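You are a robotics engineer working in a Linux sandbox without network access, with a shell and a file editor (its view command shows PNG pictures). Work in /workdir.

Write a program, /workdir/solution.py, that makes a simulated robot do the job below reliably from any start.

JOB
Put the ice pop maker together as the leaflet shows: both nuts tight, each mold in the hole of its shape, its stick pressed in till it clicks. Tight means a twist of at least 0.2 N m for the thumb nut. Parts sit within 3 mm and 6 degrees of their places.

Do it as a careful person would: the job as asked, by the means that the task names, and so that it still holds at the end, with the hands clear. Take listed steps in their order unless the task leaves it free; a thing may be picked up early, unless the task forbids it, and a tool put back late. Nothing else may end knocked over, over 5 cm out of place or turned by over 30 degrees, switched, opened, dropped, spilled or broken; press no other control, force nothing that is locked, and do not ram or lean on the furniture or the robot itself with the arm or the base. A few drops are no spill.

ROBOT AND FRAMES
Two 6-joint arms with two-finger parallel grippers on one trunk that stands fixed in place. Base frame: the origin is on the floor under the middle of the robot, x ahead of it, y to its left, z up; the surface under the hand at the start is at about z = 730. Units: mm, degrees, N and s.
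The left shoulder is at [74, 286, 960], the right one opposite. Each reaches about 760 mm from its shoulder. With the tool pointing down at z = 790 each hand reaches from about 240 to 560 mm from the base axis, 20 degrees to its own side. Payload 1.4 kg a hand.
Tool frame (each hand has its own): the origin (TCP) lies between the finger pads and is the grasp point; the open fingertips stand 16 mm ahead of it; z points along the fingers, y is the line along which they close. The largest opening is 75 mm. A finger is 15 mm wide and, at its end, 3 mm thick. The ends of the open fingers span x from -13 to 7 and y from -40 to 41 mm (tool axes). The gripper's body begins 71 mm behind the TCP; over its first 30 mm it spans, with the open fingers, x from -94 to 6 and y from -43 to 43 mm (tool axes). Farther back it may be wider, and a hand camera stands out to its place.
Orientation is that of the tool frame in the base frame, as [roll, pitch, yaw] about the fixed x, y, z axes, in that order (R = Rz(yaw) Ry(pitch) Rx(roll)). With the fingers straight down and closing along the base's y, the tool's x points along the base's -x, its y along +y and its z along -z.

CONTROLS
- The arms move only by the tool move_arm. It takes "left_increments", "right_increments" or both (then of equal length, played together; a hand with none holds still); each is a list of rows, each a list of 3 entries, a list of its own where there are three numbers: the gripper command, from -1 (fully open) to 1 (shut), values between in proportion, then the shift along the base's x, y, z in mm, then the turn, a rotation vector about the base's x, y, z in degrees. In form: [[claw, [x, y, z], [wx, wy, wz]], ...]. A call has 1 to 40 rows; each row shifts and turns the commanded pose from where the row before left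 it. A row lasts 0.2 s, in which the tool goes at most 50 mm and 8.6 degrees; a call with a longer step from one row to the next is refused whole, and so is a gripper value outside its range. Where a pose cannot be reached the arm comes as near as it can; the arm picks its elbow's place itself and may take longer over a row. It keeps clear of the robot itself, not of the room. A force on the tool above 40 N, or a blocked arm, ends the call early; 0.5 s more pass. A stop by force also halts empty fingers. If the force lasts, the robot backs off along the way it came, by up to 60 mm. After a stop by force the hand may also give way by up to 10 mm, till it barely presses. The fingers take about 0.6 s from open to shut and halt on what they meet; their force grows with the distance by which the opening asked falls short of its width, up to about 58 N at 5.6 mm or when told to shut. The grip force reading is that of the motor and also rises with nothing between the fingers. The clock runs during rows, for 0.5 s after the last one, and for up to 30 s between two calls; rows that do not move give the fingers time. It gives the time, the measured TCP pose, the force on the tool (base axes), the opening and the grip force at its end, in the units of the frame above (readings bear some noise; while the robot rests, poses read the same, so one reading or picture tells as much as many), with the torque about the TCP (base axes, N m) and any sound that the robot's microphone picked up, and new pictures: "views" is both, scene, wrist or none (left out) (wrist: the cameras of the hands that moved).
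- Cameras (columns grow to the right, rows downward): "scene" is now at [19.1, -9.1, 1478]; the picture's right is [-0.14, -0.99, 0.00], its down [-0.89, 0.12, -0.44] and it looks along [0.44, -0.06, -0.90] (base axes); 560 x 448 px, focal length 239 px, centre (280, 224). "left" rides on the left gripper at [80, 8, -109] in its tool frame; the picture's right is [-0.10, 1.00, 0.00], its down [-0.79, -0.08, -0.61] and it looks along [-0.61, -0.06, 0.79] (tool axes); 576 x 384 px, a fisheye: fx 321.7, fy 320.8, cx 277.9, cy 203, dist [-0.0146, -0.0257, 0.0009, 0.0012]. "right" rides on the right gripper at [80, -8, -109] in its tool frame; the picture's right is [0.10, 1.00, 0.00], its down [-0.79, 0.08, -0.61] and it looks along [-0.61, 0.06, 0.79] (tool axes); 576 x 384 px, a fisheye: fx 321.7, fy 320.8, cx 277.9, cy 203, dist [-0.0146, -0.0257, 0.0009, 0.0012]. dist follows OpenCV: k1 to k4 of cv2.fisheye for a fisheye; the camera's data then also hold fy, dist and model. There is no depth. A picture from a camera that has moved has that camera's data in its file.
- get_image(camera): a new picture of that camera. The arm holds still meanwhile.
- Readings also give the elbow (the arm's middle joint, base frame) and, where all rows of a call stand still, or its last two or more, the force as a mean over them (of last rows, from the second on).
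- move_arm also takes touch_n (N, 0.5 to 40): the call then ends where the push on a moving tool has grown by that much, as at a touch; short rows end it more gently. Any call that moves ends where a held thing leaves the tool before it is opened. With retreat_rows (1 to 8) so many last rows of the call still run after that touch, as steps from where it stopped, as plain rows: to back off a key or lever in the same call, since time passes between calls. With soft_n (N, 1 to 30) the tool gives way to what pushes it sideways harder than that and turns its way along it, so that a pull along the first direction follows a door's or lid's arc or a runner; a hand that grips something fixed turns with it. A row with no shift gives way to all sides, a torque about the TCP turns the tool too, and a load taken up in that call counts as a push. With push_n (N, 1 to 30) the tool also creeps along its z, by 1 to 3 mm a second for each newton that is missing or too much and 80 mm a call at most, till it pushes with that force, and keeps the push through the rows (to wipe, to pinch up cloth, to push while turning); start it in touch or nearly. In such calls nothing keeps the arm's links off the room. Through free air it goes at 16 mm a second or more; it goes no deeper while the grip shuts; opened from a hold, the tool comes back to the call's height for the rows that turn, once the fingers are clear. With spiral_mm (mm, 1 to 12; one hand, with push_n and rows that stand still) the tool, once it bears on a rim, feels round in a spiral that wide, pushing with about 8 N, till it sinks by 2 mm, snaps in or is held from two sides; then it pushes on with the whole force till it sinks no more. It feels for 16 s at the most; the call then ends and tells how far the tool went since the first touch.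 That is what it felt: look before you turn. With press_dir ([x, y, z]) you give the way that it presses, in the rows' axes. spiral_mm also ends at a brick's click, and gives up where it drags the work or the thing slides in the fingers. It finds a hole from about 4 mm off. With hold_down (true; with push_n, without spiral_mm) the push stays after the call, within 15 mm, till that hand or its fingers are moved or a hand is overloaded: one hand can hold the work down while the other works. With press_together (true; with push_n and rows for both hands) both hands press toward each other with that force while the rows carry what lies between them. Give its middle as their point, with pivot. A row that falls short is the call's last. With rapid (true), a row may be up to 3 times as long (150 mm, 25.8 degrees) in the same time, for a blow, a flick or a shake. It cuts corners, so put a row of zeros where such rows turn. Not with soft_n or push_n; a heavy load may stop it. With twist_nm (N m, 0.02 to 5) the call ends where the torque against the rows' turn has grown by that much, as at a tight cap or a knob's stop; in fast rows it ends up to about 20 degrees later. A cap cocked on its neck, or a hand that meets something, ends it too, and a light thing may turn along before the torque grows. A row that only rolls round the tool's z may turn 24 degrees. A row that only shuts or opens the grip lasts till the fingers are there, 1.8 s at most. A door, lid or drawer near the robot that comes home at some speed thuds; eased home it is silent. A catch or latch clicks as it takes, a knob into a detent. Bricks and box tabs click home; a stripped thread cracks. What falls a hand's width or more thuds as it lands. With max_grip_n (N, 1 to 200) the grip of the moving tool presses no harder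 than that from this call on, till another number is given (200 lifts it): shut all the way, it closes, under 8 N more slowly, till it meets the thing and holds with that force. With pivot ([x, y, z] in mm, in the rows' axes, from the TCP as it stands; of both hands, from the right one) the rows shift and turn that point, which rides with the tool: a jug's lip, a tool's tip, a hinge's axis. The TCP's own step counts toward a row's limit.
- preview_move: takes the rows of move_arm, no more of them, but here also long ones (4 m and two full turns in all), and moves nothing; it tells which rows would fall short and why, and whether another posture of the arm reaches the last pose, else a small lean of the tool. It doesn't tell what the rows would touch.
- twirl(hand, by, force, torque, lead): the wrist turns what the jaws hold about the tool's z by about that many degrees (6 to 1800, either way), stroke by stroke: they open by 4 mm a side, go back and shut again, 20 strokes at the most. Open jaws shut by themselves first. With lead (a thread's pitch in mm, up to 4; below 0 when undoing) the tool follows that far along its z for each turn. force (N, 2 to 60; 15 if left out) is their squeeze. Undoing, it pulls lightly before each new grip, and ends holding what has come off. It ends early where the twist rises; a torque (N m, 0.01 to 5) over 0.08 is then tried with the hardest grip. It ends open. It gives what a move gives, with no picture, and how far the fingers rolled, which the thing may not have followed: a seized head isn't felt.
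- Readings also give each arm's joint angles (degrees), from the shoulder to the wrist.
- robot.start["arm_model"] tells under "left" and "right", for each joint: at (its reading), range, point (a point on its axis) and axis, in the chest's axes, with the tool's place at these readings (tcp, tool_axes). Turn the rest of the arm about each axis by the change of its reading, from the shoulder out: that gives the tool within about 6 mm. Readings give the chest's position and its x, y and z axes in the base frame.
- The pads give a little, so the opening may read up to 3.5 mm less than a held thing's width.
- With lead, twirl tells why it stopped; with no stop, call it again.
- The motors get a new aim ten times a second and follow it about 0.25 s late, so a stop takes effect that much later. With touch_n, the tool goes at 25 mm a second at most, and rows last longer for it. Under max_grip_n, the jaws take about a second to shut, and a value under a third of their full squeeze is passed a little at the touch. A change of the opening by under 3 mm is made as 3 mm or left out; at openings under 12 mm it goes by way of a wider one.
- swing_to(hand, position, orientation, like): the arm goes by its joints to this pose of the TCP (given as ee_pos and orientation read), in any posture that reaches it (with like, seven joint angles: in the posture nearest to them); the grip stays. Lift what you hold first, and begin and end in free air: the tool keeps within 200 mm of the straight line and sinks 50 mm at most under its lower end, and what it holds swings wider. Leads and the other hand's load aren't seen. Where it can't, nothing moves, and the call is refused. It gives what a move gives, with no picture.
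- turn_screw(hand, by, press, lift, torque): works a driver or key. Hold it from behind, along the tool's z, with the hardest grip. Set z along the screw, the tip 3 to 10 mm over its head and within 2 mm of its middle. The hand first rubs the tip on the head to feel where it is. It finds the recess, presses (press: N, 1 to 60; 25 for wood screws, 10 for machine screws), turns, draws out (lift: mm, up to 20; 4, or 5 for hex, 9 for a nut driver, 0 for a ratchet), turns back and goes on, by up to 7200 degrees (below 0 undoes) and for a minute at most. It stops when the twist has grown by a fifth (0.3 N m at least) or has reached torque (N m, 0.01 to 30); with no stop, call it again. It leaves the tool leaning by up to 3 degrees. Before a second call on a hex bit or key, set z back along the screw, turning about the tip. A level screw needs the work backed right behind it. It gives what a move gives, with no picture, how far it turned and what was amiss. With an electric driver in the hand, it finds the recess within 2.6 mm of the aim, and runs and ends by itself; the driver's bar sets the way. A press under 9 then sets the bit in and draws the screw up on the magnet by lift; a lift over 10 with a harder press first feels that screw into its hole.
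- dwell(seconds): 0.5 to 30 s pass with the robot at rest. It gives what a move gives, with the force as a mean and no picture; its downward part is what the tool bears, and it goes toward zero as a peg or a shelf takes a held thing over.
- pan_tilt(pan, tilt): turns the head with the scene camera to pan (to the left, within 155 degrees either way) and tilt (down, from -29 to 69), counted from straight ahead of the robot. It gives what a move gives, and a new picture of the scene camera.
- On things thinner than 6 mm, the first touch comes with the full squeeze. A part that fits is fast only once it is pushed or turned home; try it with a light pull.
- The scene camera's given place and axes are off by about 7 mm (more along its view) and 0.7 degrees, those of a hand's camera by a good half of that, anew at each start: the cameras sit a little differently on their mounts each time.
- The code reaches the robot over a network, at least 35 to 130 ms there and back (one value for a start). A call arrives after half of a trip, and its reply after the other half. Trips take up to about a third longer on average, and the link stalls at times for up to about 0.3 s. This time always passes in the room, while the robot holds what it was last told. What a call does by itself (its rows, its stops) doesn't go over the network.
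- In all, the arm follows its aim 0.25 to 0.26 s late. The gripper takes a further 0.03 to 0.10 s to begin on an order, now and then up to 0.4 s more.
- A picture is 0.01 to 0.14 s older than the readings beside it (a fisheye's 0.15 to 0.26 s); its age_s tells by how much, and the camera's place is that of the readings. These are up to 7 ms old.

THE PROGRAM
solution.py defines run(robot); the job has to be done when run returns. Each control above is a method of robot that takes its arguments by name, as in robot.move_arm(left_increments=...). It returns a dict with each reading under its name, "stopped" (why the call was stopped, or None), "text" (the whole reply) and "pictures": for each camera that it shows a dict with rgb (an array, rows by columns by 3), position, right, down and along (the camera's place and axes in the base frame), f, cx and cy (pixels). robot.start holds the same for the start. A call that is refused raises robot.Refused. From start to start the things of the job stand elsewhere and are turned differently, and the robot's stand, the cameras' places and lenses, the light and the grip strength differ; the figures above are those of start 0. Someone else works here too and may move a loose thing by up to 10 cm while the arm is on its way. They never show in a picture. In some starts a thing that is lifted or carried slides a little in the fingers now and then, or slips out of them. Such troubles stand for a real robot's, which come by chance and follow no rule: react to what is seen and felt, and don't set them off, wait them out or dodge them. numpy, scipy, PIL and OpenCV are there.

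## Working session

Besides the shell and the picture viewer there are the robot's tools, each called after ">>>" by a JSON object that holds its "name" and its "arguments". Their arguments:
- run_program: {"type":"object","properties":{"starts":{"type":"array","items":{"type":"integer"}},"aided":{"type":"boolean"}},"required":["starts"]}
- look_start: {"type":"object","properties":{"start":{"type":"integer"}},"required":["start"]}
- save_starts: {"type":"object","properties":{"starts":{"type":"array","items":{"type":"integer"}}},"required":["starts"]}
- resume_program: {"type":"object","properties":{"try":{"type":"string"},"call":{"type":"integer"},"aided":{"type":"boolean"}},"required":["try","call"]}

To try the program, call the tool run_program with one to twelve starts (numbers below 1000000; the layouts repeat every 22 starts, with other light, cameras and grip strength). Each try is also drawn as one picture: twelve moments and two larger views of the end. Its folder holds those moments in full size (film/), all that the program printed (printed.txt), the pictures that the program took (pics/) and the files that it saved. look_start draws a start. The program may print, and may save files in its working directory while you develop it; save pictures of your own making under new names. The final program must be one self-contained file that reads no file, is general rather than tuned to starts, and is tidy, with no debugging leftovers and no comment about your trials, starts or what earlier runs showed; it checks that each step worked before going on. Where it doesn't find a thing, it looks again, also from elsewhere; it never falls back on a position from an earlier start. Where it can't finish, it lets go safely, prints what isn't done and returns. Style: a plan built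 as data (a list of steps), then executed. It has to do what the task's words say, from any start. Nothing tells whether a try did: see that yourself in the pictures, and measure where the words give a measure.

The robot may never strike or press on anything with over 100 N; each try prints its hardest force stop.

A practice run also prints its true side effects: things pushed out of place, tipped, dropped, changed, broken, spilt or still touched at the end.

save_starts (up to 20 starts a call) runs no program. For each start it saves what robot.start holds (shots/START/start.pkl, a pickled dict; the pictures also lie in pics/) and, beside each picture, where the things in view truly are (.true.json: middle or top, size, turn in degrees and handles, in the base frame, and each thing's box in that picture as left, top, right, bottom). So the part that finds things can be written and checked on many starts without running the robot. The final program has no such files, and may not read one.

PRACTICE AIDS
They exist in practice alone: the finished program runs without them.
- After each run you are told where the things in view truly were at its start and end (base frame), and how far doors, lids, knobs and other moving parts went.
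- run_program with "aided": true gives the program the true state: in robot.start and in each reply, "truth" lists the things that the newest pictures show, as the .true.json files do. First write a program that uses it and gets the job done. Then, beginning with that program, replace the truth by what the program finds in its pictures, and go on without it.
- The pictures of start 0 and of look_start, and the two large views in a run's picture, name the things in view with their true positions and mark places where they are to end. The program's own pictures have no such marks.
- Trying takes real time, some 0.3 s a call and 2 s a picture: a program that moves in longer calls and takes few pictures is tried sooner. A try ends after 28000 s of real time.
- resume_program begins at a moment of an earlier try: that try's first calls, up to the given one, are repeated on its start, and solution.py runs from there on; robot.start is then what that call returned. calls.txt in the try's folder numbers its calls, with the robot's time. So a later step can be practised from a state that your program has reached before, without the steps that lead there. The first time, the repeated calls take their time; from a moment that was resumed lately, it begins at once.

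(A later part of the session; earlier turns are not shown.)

```bash
cd /workdir; cat src/l_handling.py
```

```text
# ------------------------------------------------------------------ taking, carrying and letting go

GRIP_FORCE = {"base": 50, "rack": 50, "stand": 50, "plate": 200, "nut": 40, "mold": 25, "stick": 50}
NUDGED = np.array([1.5, 1.5, 0.3, 0.5, 0.5, 2.5])


def sliding_room(world, body, by, riders=()):
    """The least room that a thing has while it slides along the table by so much."""
    space = Space(world, "left", [body, *riders], alone=True)
    space.floor -= 50
    return space.piece_room(body.shape, shifted(body.T, along([by], 20))).min()


class Handler(Surveyor):
    """Takes things and moves them."""

    whim, rack_place = 0.0, None

    def confirm(self, body, hand):
        """Looks at a thing that is about to be taken, and makes sure that it is where it was."""
        world, before = self.world, body.T
        world.loosen([body], NUDGED)
        pictures = self.look(hand)
        wanted = 0.65 if body.kind == "nut" and self.whim < 1 else 0.5
        if body.support < wanted and not body.arm and not body.home:
            world.refit(pictures, body)
            body.doubted |= body.evidence > 20 and body.support < 0.4
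        self.expect_no_surprise()
        if body.kind == "nut" and not body.arm and world.turn_up(pictures, body):
            raise Failure("the nut lies the other way up")
        if norm(gap(before, body.T)[0]) > 10 or angle(before[:3, 2], body.T[:3, 2]) > 8:
            body.doubted |= body.kind == "nut" and not body.arm and not body.home
            raise Failure(f"the {body.kind} has moved")

    def disturb(self, body):
        """Takes in that the fingers may have shifted a thing, which is then looked for anew if it lies loose."""
        self.world.loosen([body], 2 * NUDGED)
        if not body.arm and not body.home:
            body.doubted = True
            self.world.loosen([self.world.one("rack")], NUDGED * LEVEL)

    def widest(self, body, hand, local, least):
        """The widest opening from the least up with which the fingers have room on their way in."""
        openings = np.minimum(least + np.array([14, 9, 4, 0]), FULL_OPEN)
        space = Space(self.world, hand, [body])
        room = np.min([space.room(np.tile(backed(body.T @ local, distance), (4, 1, 1)), openings)
                       for distance in (0, 15, 32, STAND_OFF)], 0)
        return openings[np.minimum(room, (openings - least) / 2 + 4.5).argmax()]

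    def reach(self, body, hand, local, opening):
        """Brings the open fingers round a thing, to a pose in its frame."""
        self.openings[hand] = opening
        self.travel(hand, backed(body.T @ local, STAND_OFF), alone=not body.arm)
        self.confirm(body, hand)
        self.slide(hand, backed(body.T @ local, 32))
        self.settle(hand, backed(body.T @ local, 26), 1.5, 1.0, 1)
        self.slide(hand, body.T @ local, pace=5)
        self.settle(hand, body.T @ local, 1.5, 1.2, 4)
        if norm(gap(self.arms[hand].reading, self.aims[hand])[0]) < 10:
            self.settle(hand, body.T @ local, 3, 3, 2)
        if norm(gap(self.arms[hand].T, body.T @ local)[0]) > 5:
            self.disturb(body)
            raise Failure(f"the {hand} hand does not get to the {body.kind}")

    def pinch(self, body, hold):
        """Brings the fingers round a thing and shuts them on it; higher up if they meet a mold's collar."""
        hand, arm = hold.hand, self.arms[hold.hand]
        local, least = hold.askew or (hold.T, hold.width + AJAR)
        self.reach(body, hand, local, self.widest(body, hand, local, least))
        self.open_to(hand, 0, max_grip_n=GRIP_FORCE[family(body.kind)])
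        if family(body.kind) == "mold" and hold.T[2, 3] > COLLAR and arm.opening > hold.width + 3.5:
            self.open_to(hand, arm.opening + AJAR)
            self.settle(hand, arm.T @ pose(at=3.5 * hold.T[2, :3]), 1.5, 1.2, 2)
            self.open_to(hand, 0)
        if not max(hold.width - 5, 0.8) < arm.opening < hold.width + 3.5:
            self.disturb(body)
            raise Failure(f"the {body.kind} is not between the fingers")

    def note_held(self, body, hold):
        """Takes in that the fingers have shut on a thing, which centres it and turns it flat to them."""
        world, arm = self.world, self.arms[hold.hand]
        T, axes, pad = arm.T @ invert(hold.T), arm.T[:3, :3], apply(arm.T, PAD)
        if hold.askew:
            world.put(body, T, np.array([2.5, 1, 2.5, 3, 6, 3]), arm, axes, pad)
        else:
            world.pass_to(body, arm)
            world.loosen([body], np.array([0.4, 3, 0.4, 3, 1.5, 3]), axes, pad)
            world.tie(body, T, arm, np.array([4, 0.3, 4, 0.8, 6, 0.8]), axes, pad)

    def check_hold(self, body, wary=False):
        """Makes sure by a picture how a thing lies in the fingers."""
        self.look(body.arm.hand, wary)
        self.expect_no_surprise()

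    def take(self, body, hold):
        """Takes a thing out of its place; if it is caught on the way, it is put back."""
        hand, arm, way = hold.hand, self.arms[hold.hand], hold.exit
        self.pinch(body, hold)
        self.note_held(body, hold)
        body.home = None
        if hold.askew:
            self.relax(hand)
            self.look(hand)
        if hold.askew or body.T[2, 2] < 0.97:
            way = Planner(self.world, body).way_out() or way
        poses = [arm.T, *shifted(arm.T, along([unit(way[0]) * min(norm(way[0]), 7), *way], 30))]
        for count, T in enumerate(poses[1:]):
            self.slide(hand, T, pace=7, rest=0)
            lag = gap(arm.reading, self.aims[hand])[0]
            if norm(lag[:2]) > 12 or lag[2] > 20:
                self.relax(hand)
                for back in poses[count::-1]:
                    self.slide(hand, back, pace=7, rest=0)
                self.let_go(hand)
                self.disturb(body)
                raise Failure(f"the {body.kind} is caught on its way out")
        self.check_hold(body)

    def let_go(self, hand):
        """Opens the fingers and draws them back."""
        arm = self.arms[hand]
        self.world.jolt(arm)
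        if arm.load:
            self.world.pass_to(arm.load, None)
        self.open_to(hand, arm.opening + AJAR + 2)
        self.slide(hand, backed(arm.T, 50), pace=8)

    def hand_over(self, body, leg):
        giver = body.arm.hand
        self.travel(giver, leg.T @ invert(body.grip))
        self.check_hold(body)
        self.pinch(body, leg.next)
        self.note_held(body, leg.next)
        self.let_go(giver)
        self.world.jolt(body.arm)
        self.park(giver)
        self.check_hold(body)

    def put_down(self, body, T):
        """Sets a held thing down on a flat place."""
        hand = body.arm.hand
        self.travel(hand, shifted(T, 30 * Z) @ invert(body.grip))
        self.look(hand)
        self.line_up(body, shifted(T, 6 * Z), 3)
        self.lower(hand, body.T[2, 3] - T[2, 3] + 3)
        self.let_go(hand)
        rest = shifted(T, (body.T[:3, 3] - T[:3, 3]) * (1, 1, 0))
        self.world.put(body, rest, np.array([3, 3, 1, 1, 1, 4] if T[2, 2] > 0.99 else [4, 4, 3, 6, 6, 6]))
        self.look(hand)

    def lay_aside(self, body):
        """Frees the hand that holds a thing, by putting the thing wherever it can rest."""
        planner = Planner(self.world, body)
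        T = planner.resting_place(planner.held())
        if T is None:
            raise Failure(f"there is no place to put the {body.kind} down")
        self.put_down(body, T)

    def nudge(self, body, hold):
        """Pushes a thing along with the fingertips, after which it has to be found anew."""
        arm, (by,) = self.arms[hold.hand], hold.exit
        self.reach(body, hold.hand, hold.T, hold.width)
        start = arm.T
        for step in along([by], 20):
            self.slide(hold.hand, shifted(start, step), pace=4)
        body.T, body.doubted = shifted(body.T, (arm.T - start)[:3, 3] * (1, 1, 0) - 5 * unit(by)), True
        self.world.loosen([body], 4 * NUDGED)
        self.slide(hold.hand, shifted(arm.T, -5 * unit(by)))
        self.slide(hold.hand, backed(arm.T, 50), pace=8)
        raise Failure(f"the {body.kind} had to be pushed into the open")

    def drag(self, body, near, by, riders=()):
        """Slides the base or the rack along the table by a socket near a point, with what rides on it."""
        every, holds, group = grasps_of(body.kind), [], [body, *riders]
        poses = body.T @ every.poses
        for hand in HANDS:
            costs = hardship(Space(self.world, hand, alone=True), [poses, backed(poses, STAND_OFF)], every.widths + AJAR)
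            stages = [shifted(poses, by / 2), shifted(poses, by), backed(shifted(poses, by), 50)]
            costs += hardship(Space(self.world, hand, group, alone=True), stages, every.widths + AJAR)
            costs += every.costs + poses[:, 2, 2] + norm(poses[:, :3, 3] - near) / 100
            costs += self.whim * CHANCE.random(len(costs))
            holds += [Hold(hand, every.poses[i], every.widths[i], costs[i]) for i in best_of(costs, poses, 1)]
        if not holds:
            raise Failure(f"no hand reaches the {body.kind}")
        hold = min(holds, key=lambda hold: hold.cost)
        hand, arm = hold.hand, self.arms[hold.hand]
        self.pinch(body, hold)
        start = arm.T
        for pace in (6, 3):
            self.slide(hand, shifted(start, by), pace)
        for each in group:
            each.T = twist(np.concatenate(gap(start, arm.T)) * LEVEL, start[:3, 3]) @ each.T
        self.world.loosen(group, np.array([2, 2, 0.1, 0.05, 0.05, 3]), about=arm.T[:3, 3])
        self.relax(hand)
        self.let_go(hand)
        self.look(hand)
        self.expect_no_surprise()

    def cargo(self, rack):
        """The loose parts that rest on the rack."""
        return [body for body in self.world.bodies if body.kind in PARTS and not body.arm and not body.home
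                and (abs(apply(invert(rack.T), body.centre)[:2]) < 115).all()]

    def draw_rack(self, part, cost):
        """Slides the rack nearer, if a part on it costs much less to take then; tells whether it did."""
        world, rack = self.world, self.world.one("rack")
        cargo, by = self.cargo(rack), (world.table[0, 0] + 70 - rack.T[0, 3]) * X
        if part not in cargo or norm(by) < 50 or self.whim > 2:
            return False
        with imagined([rack, *cargo], by):
            if Planner(world, part).least_cost() > min(cost - 2.5, HARD):
                return False
        if sliding_room(world, rack, by, cargo) < 8:
            if self.whim < 1:
                raise Failure("other things lie in the way of the rack")
            return False
        self.rack_place = self.rack_place or tuple(rack.T[:3, 3])
        self.drag(rack, rack.centre, by, cargo)
        return True

    def fetch(self, bodies, seat):
        """Gets one of some parts into a hand that can seat it; gives the part and its pose in the seat."""
        for load in [arm.load for arm in self.arms.values() if arm.load and arm.load not in bodies]:
            self.lay_aside(load)
        bodies = [body for body in bodies if body.arm] or bodies
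        for _ in range(7):
            legs = [(body, Planner(self.world, body, self.whim).leg(seat)) for body in bodies]
            body, leg = min(legs, key=lambda each: each[1].cost if each[1] else np.inf)
            cost = leg.hold.cost + 2 * min(self.whim, 1) if leg and leg.to != "nudge" else np.inf
            if cost > HARD and self.draw_rack(body, cost):
                continue
            if not leg:
                break
            bodies = [body]
            if leg.to == "nudge":
                self.nudge(body, leg.hold)
            if not body.arm:
                self.take(body, leg.hold)
                shift, rotation = gap(leg.hold.T, invert(body.grip))
                if norm(shift) > 6 or norm(rotation) > 10:
                    continue
            if leg.to == "seat":
                return body, leg.T
            if leg.to == "over":
                self.hand_over(body, leg)
            else:
                self.put_down(body, leg.T)
        raise Failure(f"no way is found to bring the {bodies[0].kind} to its place")

    def withdraw(self, hand):
        """Gets a hand out of a tight spot, back along its fingers or upward."""
        arm, space = self.arms[hand], Space(self.world, hand)
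        load = arm.load and (arm.load.shape, arm.load.grip)
        if not load and self.openings[hand] == 0:
            self.relax(hand)
            self.open_to(hand, arm.opening + AJAR + 5)
        if space.room([arm.T], load=load)[0] > 12:
            return
        plain, aslant = [Z] if load else [-arm.T[:3, 2], Z], unit(rot(Z, range(0, 360, 45)) @ X + Z / 3)
        ways = []
        for bonus, directions in ((8, plain), (0, aslant)):
            for length, direction in itertools.product((50, 90), directions):
                poses = np.array(between(arm.T, shifted(arm.T, length * direction), 10, 9))
                if arm.solve(poses)[1].min() > 1:
                    room = space.room(poses, load=load)
                    ways.append((bonus + min(room[-1], 15) + 3 * min(room.min(), 6), poses[-1]))
        if ways:
            self.slide(hand, max(ways, key=lambda way: way[0])[1], pace=7)

    def off_by(self, body, T, level):
        """How far a thing lies sideways from where it would be at pose T, from its underside up to a level."""
        low, high = body.shape.solids[0].low, body.shape.solids[0].high
        corners = block((low[0], high[0]), (low[1], high[1]), (0, level)) * (0.85, 0.5, 1)
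        return norm((apply(body.T, corners) - apply(T, corners))[:, :2]).max()

    def line_up(self, body, T, within, level=0.0, tries=6):
        """Brings a held thing to T, until it lies no more than so far to the side or meets something below."""
        hand = body.arm.hand
        while tries > 0:
            above = max(body.T[2, 3] - T[2, 3] - 12, 0)
            self.slide(hand, shifted(T, above * Z) @ invert(body.grip), pace=6)
            tries -= 0.25 if above else 1
            if self.strain(hand) > 9 or self.off_by(body, T, level) < within and abs(body.T[2, 3] - T[2, 3]) < 2:
                break

    def sink(self, body, T, ease):
        """Lowers a held thing to T by short steps, unless it meets something and the strain grows beyond ease."""
        hand = body.arm.hand
        for _ in range(5):
            above = body.T[2, 3] - T[2, 3]
            if above > 1.5 and self.strain(hand) < ease:
                self.slide(hand, shifted(T, max(above - 7, 0) * Z) @ invert(body.grip), pace=2.5)

    def lower(self, hand, depth):
        """Aims the tool so much lower, less by what it presses on something already."""
        depth -= max(self.strain(hand) - 4, 0)
        self.steer(hand, [shifted(self.aims[hand], -depth * Z)], 3, 9)
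```

```bash
cd /workdir; cat src/m_fitting.py src/k_seats.py
```

```text
# ------------------------------------------------------------------ fitting the parts

SEATED, SETTLING = np.array([0.6, 0.6, 0.4, 0.6, 0.6, 1.5]), np.array([1.5, 1.5, 2.5, 1.5, 1.5, 1.5])
NUT_OPENING, TIGHT = 40.0, 0.33


class Fitter(Handler):
    """Puts parts into their seats, screws them on and presses them home."""

    def feel_for(self, body, height):
        """Circles ever wider with a held thing that bears on a rim, until its middle sinks below a height."""
        hand = body.arm.hand
        aim, circle = self.aims[hand], rot(Z, range(0, 360, 30)) @ X
        for radius in (4, 5.5, 7, 8.5, 10):
            self.steer(hand, [shifted(aim, radius * way) for way in circle], 8, 8, 0)
            if body.centre[2] < height:
                break
        self.steer(hand, [aim], 8, 8)

    def insert(self, body, seat, T):
        """Lowers a held part into its seat, past each rim on the way, and keeps hold of it."""
        hand, body.goal = body.arm.hand, seat.parent.T @ T

        def over(height):
            return shifted(seat.parent.T @ T, height * Z)

        def level(height):
            return apply(over(height), body.shape.centre)[2]

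        self.travel(hand, over(seat.gates[0][0] + 14) @ invert(body.grip))
        for gate, play in seat.gates:
            past, deep = gate - min(gate / 2, 7), gate - min(gate + 1, 12)
            for attempt in range(6):
                if attempt or body.centre[2] > level(gate + 20):
                    self.line_up(body, over(gate + 9), 2)
                self.check_hold(body, wary=attempt in (2, 4))
                astray = CHANCE.normal(size=3) * (1, 1, 0) * 0.4 * attempt
                self.line_up(body, shifted(over(gate + 3), astray), play, seat.gates[0][0] - gate)
                ease = self.strain(hand) + 4
                self.sink(body, shifted(over(deep), astray), ease)
                if body.centre[2] > level(past):
                    self.feel_for(body, level(gate - 3))
                    self.sink(body, shifted(body.T, (level(deep) - body.centre[2]) * Z), ease)
                if body.centre[2] < level(past):
                    break
                self.world.jolt(body.arm)
                self.world.loosen([seat.parent], SEATED)
                self.world.loosen([body], 2 * SLIP, body.arm.T[:3, :3], apply(body.arm.T, PAD))
                self.lower(hand, -10)
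            else:
                raise Failure(f"the {body.kind} does not go in")
        if seat.force:
            self.line_up(body, over(WAIST + 4), 2)
            return self.wedge(body, seat, over)
        if gate > 25:
            self.line_up(body, over(6), 2, tries=1)
        self.sink(body, shifted(body.T, (level(-4) - body.centre[2]) * Z), ease)
        if body.centre[2] > level(4) and family(body.kind) != "stick":
            self.feel_for(body, level(3))

    def inward(self, stick):
        """The way to push on a stick: down, and a little toward the plate's middle lest the assembly tip."""
        plate = self.world.one("plate")
        return unit(-0.18 * plate.T[:3, 1] * np.sign(apply(invert(plate.T), stick.centre)[1]) - Z)

    def drive(self, body, hand, way, depth, forces):
        """Pushes the tool down by a depth, harder while it is held up, unless a thing clicks; gives the last force."""
        arm, start, touch = self.arms[hand], self.aims[hand], self.arms[hand].reading[:3, 3]
        gone, stage = 0.0, 0
        for _ in range(50):
            force = forces[stage]
            aim = links(hand, straining(hand, shifted(start, -(gone + 4) * Z), force * way))[0]
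            through, way_gone = self.steer(hand, [aim], 7, 2, 2), touch - arm.reading[:3, 3]
            stage = max(stage + int(way_gone[2] < gone + 2.5) - int(way_gone[2] > gone + 6), 0)
            gone = way_gone[2]
            if body.clicked or not through or gone > depth or stage == len(forces) or norm(way_gone[:2]) > 12:
                break
        self.steer(hand, [shifted(start, -gone * Z)], 20, 5)
        self.world.jolt(arm)
        self.world.shake()
        return force

    def wedge(self, stick, seat, over):
        """Pushes a held stick into a mold that grips its blade, with a look before and another on the way."""
        hand = stick.arm.hand
        for goal in (11, -8):
            self.look(hand)
            height = misfit(stick, seat)[1]
            if not stick.clicked:
                self.line_up(stick, over(min(height, WAIST)), 1.0, CAP, 3)
                self.drive(stick, hand, self.inward(stick), height - goal, np.arange(0, seat.force + 1, 2))

    def set_in(self, body, seat, T):
        """Puts a held part into its seat, lets go of it and makes sure that it sits there."""
        world, hand = self.world, body.arm.hand
        self.insert(body, seat, T)
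        self.lower(hand, 0)
        self.let_go(hand)
        world.loosen([body], SETTLING)
        world.shake(0.5)
        self.look(hand)
        margin = 2 if seat.parent.kind == "rack" else 1
        if not sits(body, seat, margin):
            world.loosen([body], 2 * SETTLING)
            self.scan(hand, apply(body.T, body.shape.skin(120)[0]), 2, near=170, flattest=75)
        self.expect_no_surprise()
        if not sits(body, seat, margin):
            raise Failure(f"the {body.kind} does not sit in its place")
        if family(body.kind) != "stick":
            T = seat.parent.T @ T
            world.tie(body, T, seat.parent, SEATED, T[:3, :3], T[:3, 3])

    def lay_aside(self, body):
        """Frees the hand that holds a thing; a stick goes into the rack if it can."""
        for seat in rack_seats(self.world) if family(body.kind) == "stick" and not body.doubted else ():
            leg = Planner(self.world, body).leg(seat)
            if leg and leg.to == "seat":
                return self.set_in(body, seat, leg.T)
        return super().lay_aside(body)

    def twist_nut(self, hand, stand, degrees, press=0.0, **options):
        """Turns the tool clockwise about a stud, pressing down by so much for all but the last of the way."""
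        T, turns = self.arms[hand].T, np.linspace(0, degrees, 1 + math.ceil(degrees / 8))[1:]
        about = stand.T @ turned(np.zeros(3), -turns) @ invert(stand.T)
        sunk = press * (turns < degrees - 20)
        return self.follow(hand, shifted(about @ T, -sunk[:, None] * Z), 8.5, **options)

    def start_nut(self, nut, seat):
        """Sets a held nut on its stud and gives it the first turn."""
        hand, stand = nut.arm.hand, seat.parent
        poses = sweep(self.world, hand, stand)
        self.insert(nut, seat, turned(NUT_STARTS * Z, azimuth((invert(stand.T) @ poses[1] @ nut.grip)[:3, 0])))
        self.twist_nut(hand, stand, 4 * len(poses) - 12, twist_nm=0.2)
        self.lower(hand, 0)
        self.world.jolt(nut.arm)
        self.world.pass_to(nut, None)
        self.world.put(nut, stand.T @ pose(at=NUT_STARTS * Z), SEATED)

    def regrip_nut(self, hand, poses, index, force):
        """Opens the fingers round a nut, rolls them to one of the poses of the sweep and shuts them again."""
        arm = self.arms[hand]
        self.open_to(hand, NUT_OPENING)
        now = (poses[:, :3, 0] @ arm.T[:3, 0]).argmax()
        way = np.linspace(now, index, 1 + math.ceil(abs(now - index) / 4)).round().astype(int)
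        self.follow(hand, poses[way], 20, rapid=True)
        self.settle(hand, poses[index], 1.5, 1.5, 2)
        self.open_to(hand, 0, max_grip_n=force)
        if not 21 < arm.opening < 30:
            raise Failure("the nut is not between the fingers")

    def tighten(self, hand, stand, poses):
        """Turns a nut on in small steps with a hard grip; tells whether the twist has risen far enough."""
        self.regrip_nut(hand, poses, max(len(poses) // 2 - 10, 0), 200)
        torques = [0.0]
        while len(torques) < 24 and min(torques[-2:]) < TIGHT and torques[-1] < TIGHT + 0.09:
            self.twist_nut(hand, stand, 3)
            torques.append(self.reply[hand + "_torque"][2])
        self.relax(hand)
        return np.sort(torques)[-3:].mean() > TIGHT - 0.05

    def screw_down(self, nut, seat, hand):
        """Turns a nut that sits on its stud, stroke by stroke, until it is tight."""
        world, arm, stand = self.world, self.arms[hand], seat.parent
        poses = sweep(world, hand, stand)
        if norm(arm.T[:3, 3] - poses[0, :3, 3]) > 10:
            self.reach(nut, hand, invert(nut.T) @ poses[0], NUT_OPENING)
        for _ in range(10 + 900 // len(poses)):
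            self.regrip_nut(hand, poses, 0, 15)
            if self.twist_nut(hand, stand, 4 * len(poses) - 8, 3, twist_nm=0.15):
                continue
            self.open_to(hand, NUT_OPENING)
            world.shake()
            world.put(nut, stand.T @ pose(at=(NUT_ENDS + 1.5) * Z), np.array([1, 1, 2.5, 1, 1, 1]))
            self.look(hand)
            poses = sweep(world, hand, stand)
            if apply(invert(stand.T), nut.T[:3, 3])[2] < NUT_ENDS + 3 and self.tighten(hand, stand, poses):
                self.let_go(hand)
                world.shake(2)
                self.look(hand)
                return
        raise Failure("the nut does not come tight")

    def pressing(self, body, sites, force):
        """The best hand, pose in a thing's frame and opening with which the fingertips bear on one of some sites."""
        options, tips = [], block((-4.5, 5.8), (0,), FINGERTIP[2:])
        for (point, axis, opening, cost), side, lean in itertools.product(sites, (1, -1), range(-40, 41, 5)):
            along_fingers = rot(axis, lean) @ -Z
            R = np.c_[np.cross(side * axis, along_fingers), side * axis, along_fingers]
            lowest = min(tips @ R.T, key=lambda tip: tip[2]) if lean else R @ FINGERTIP
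            options.append((pose(R, point - lowest), opening, cost + (lean / 40) ** 2))
        every = Grasps(*map(np.array, zip(*options)))
        poses, best = body.T @ every.poses, (np.inf,)
        for hand in HANDS:
            space = Space(self.world, hand, [body], alone=True)
            costs = hardship(space, [backed(poses, distance) for distance in (0, 25, STAND_OFF)], every.widths)
            costs += every.costs + yielding(hand, poses, force) + self.whim * CHANCE.random(len(costs))
            if costs.min() < best[0]:
                best = costs.min(), hand, every.poses[costs.argmin()], every.widths[costs.argmin()]
        if len(best) == 1:
            raise Failure(f"no hand can press on the {body.kind}")
        return best[1:]

    def press(self, body, sites, way, height, forces):
        """Pushes with the fingertips on a thing that has so far still to go; gives the last force."""
        hand, local, opening = self.pressing(body, sites, forces[-1] * way)
        world, arm = self.world, self.arms[hand]
        self.reach(body, hand, shifted(local, 4 * Z), opening)
        self.lower(hand, 4)
        force = self.drive(body, hand, way, height + 14, forces)
        body.T = shifted(body.T, -np.clip((body.T @ local - arm.T)[2, 3], 0, height) * Z)
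        self.slide(hand, backed(arm.T, STAND_OFF), pace=8)
        world.shake(1.5)
        world.loosen([body], np.array([0.5, 0.5, 2, 1, 1, 1]))
        self.look(hand)
        return force

    def press_home(self, stick, seat):
        """Pushes on a stick's cap at both sides of the handle until it clicks."""
        sites, height = [((CAP + 4) * Z, X, 27, 0), ((CAP + 4) * Z, Y, 17, 1)], max(misfit(stick, seat)[1], 0)
        forces = (6, 12, 17, 21, 25, 29, 33, 37) if height < 8 else (*range(0, 20, 2), 22, 26, 30, 34)
        force = self.press(stick, sites, self.inward(stick), height, forces)
        if not stick.clicked and (misfit(stick, seat)[1] > 0.8 or force < 29):
            raise Failure(f"the {stick.kind} does not click")

    def straighten(self):
        """Presses the plate level again, if the stands have rocked in their sockets and stuck there."""
        base, plate = self.world.one("base"), built_in(self.world, "plate", "top")
        for ends in ((1, -1), (1,), (-1,), ()):
            rise = plate.T[:3, 1] @ base.T[:3, 2]
            if abs(rise) < 2.2 * RAD:
                return
            sites = [(np.array([end * 112, 25 * np.sign(rise), PLATE_TOP]), axis, 3, 0)
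                     for end in ends for axis in rot(Z, range(0, 180, 30)) @ X]
            if sites:
                self.press(plate, sites, -Z, 0, (8, 16, 22))
        raise Failure("the plate does not lie level")
# ------------------------------------------------------------------ where the parts belong

NUT_STARTS, NUT_ENDS, NUT_PINCH = STUD_TOP - 6.5, STAND_TOP + PLATE_TOP, 90.0
WAIST = 42.0  # A flat mold grips the blade of a stick that has less than so far still to go.
TOWARD = {"left": Y, "right": -Y, "far": X, "near": -X}


def turned(at, turns):
    return pose(rot(Z, turns), at)


def farthest(body, points, where):
    """Of some points in a thing's frame, the one that lies most to a side of the table."""
    return max(points, key=lambda point: apply(body.T, point) @ TOWARD[where])


def built_in(world, kind, where):
    for body in world.all(kind):
        if body.home == where:
            return body
    raise Failure(f"the {where} {kind} is not in its place")


def sweep(world, hand, stand):
    """The tool's poses, 4 degrees apart, through which a hand can turn a nut clockwise on a stand."""
    poses = stand.T @ turned((0, 0, NUT_PINCH), -np.arange(0, 720, 4)) @ pose(DOWN, -DOWN @ PAD)
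    space = Space(world, hand, alone=True)
    free = (space.arm.solve(poses)[1] > 6) & (space.arm.solve(shifted(poses, 30 * Z))[1] > 2)
    free &= space.room(poses, 40.0) > 3
    runs = [list(run) for is_free, run in itertools.groupby(range(len(poses)), free.__getitem__) if is_free]
    return poses[max(runs, key=len, default=[])]


def seat_of(world, kind, where):
    form, base = kind.split()[0], world.one("base")
    if kind == "stand":
        at = farthest(base, [(end * STUD_X, 0, SOCKET_FLOOR) for end in (1, -1)], where)
        return Seat(base, turned(at, (0, 180)), [(SOCKET_TOP - SOCKET_FLOOR, 0.7)], 50)
    if kind == "plate":
        return Seat(base, turned((0, 0, SOCKET_FLOOR + STAND_TOP), (0, 180)), [(STUD_TOP - STAND_TOP, 0.7)], 50)
    if kind == "nut":
        stand = built_in(world, "stand", where)
        spans = {hand: len(sweep(world, hand, stand)) for hand in HANDS}
        hands = [hand for hand in HANDS if spans[hand] >= np.clip(max(spans.values()), 15, 35)]
        return Seat(stand, turned(NUT_STARTS * Z, range(0, 360, 30)), [(STUD_TOP - NUT_STARTS, 0.7)], 6, hands)
    plate = built_in(world, "plate", "top")
    if family(kind) == "mold":
        at = farthest(plate, [at for hole, at in HOLES if hole == form], where) + (PLATE_TOP - COLLAR) * Z
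        turns = range(0, 360, {"round": 30, "square": 90, "flat": 180}[form])
        return Seat(plate, turned(at, turns), [(COLLAR, 1.5), (14, 1.0)], 62)
    mold = built_in(world, form + " mold", where)
    lengthwise = azimuth(mold.T[:3, :3].T @ plate.T[:3, 0])
    turn_by = lengthwise if form == "round" else 90 * round(lengthwise / 90)
    poses = turned((MOLD_TOP - CAP) * Z, (turn_by, turn_by + 180))
    if form == "flat":
        return Seat(mold, poses, [(CAP, 1.5)], 50, force=26)
    return Seat(mold, poses, [(CAP, 1.5), (CAP - PLUG + 1, 0.9)], 80)


def rack_seats(world):
    """The holes of the rack in which no stick stands, the nearest first."""
    rack = world.one("rack")
    caps = [apply(stick.T, PLUG * Z) for stick in world.all("stick")]
    return [Seat(rack, turned(at - PLUG * Z, range(0, 360, 30)), [(PLUG, 1.0)], 95)
            for at in RACK_HOLES if all(norm(cap - apply(rack.T, at)) > 25 for cap in caps)]


def misfit(body, seat):
    """How far a part's middle lies beside and over its place in a seat, and how much it leans there."""
    T = invert(seat.parent.T) @ body.T
    off = apply(T, body.shape.centre) - apply(seat.poses[0], body.shape.centre)
    return norm(off[:2]), off[2], angle(T[:3, 2], Z)


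def sits(body, seat, margin=1.0):
    beside, over, lean = misfit(body, seat)
    lowest = NUT_ENDS - NUT_STARTS if body.kind == "nut" else 0
    highest = WAIST if seat.force else 2 if family(body.kind) == "stick" else 0
    return beside < 6 * margin and lowest - 3 * margin < over < highest + 2.5 * margin and lean < 6 * margin
```

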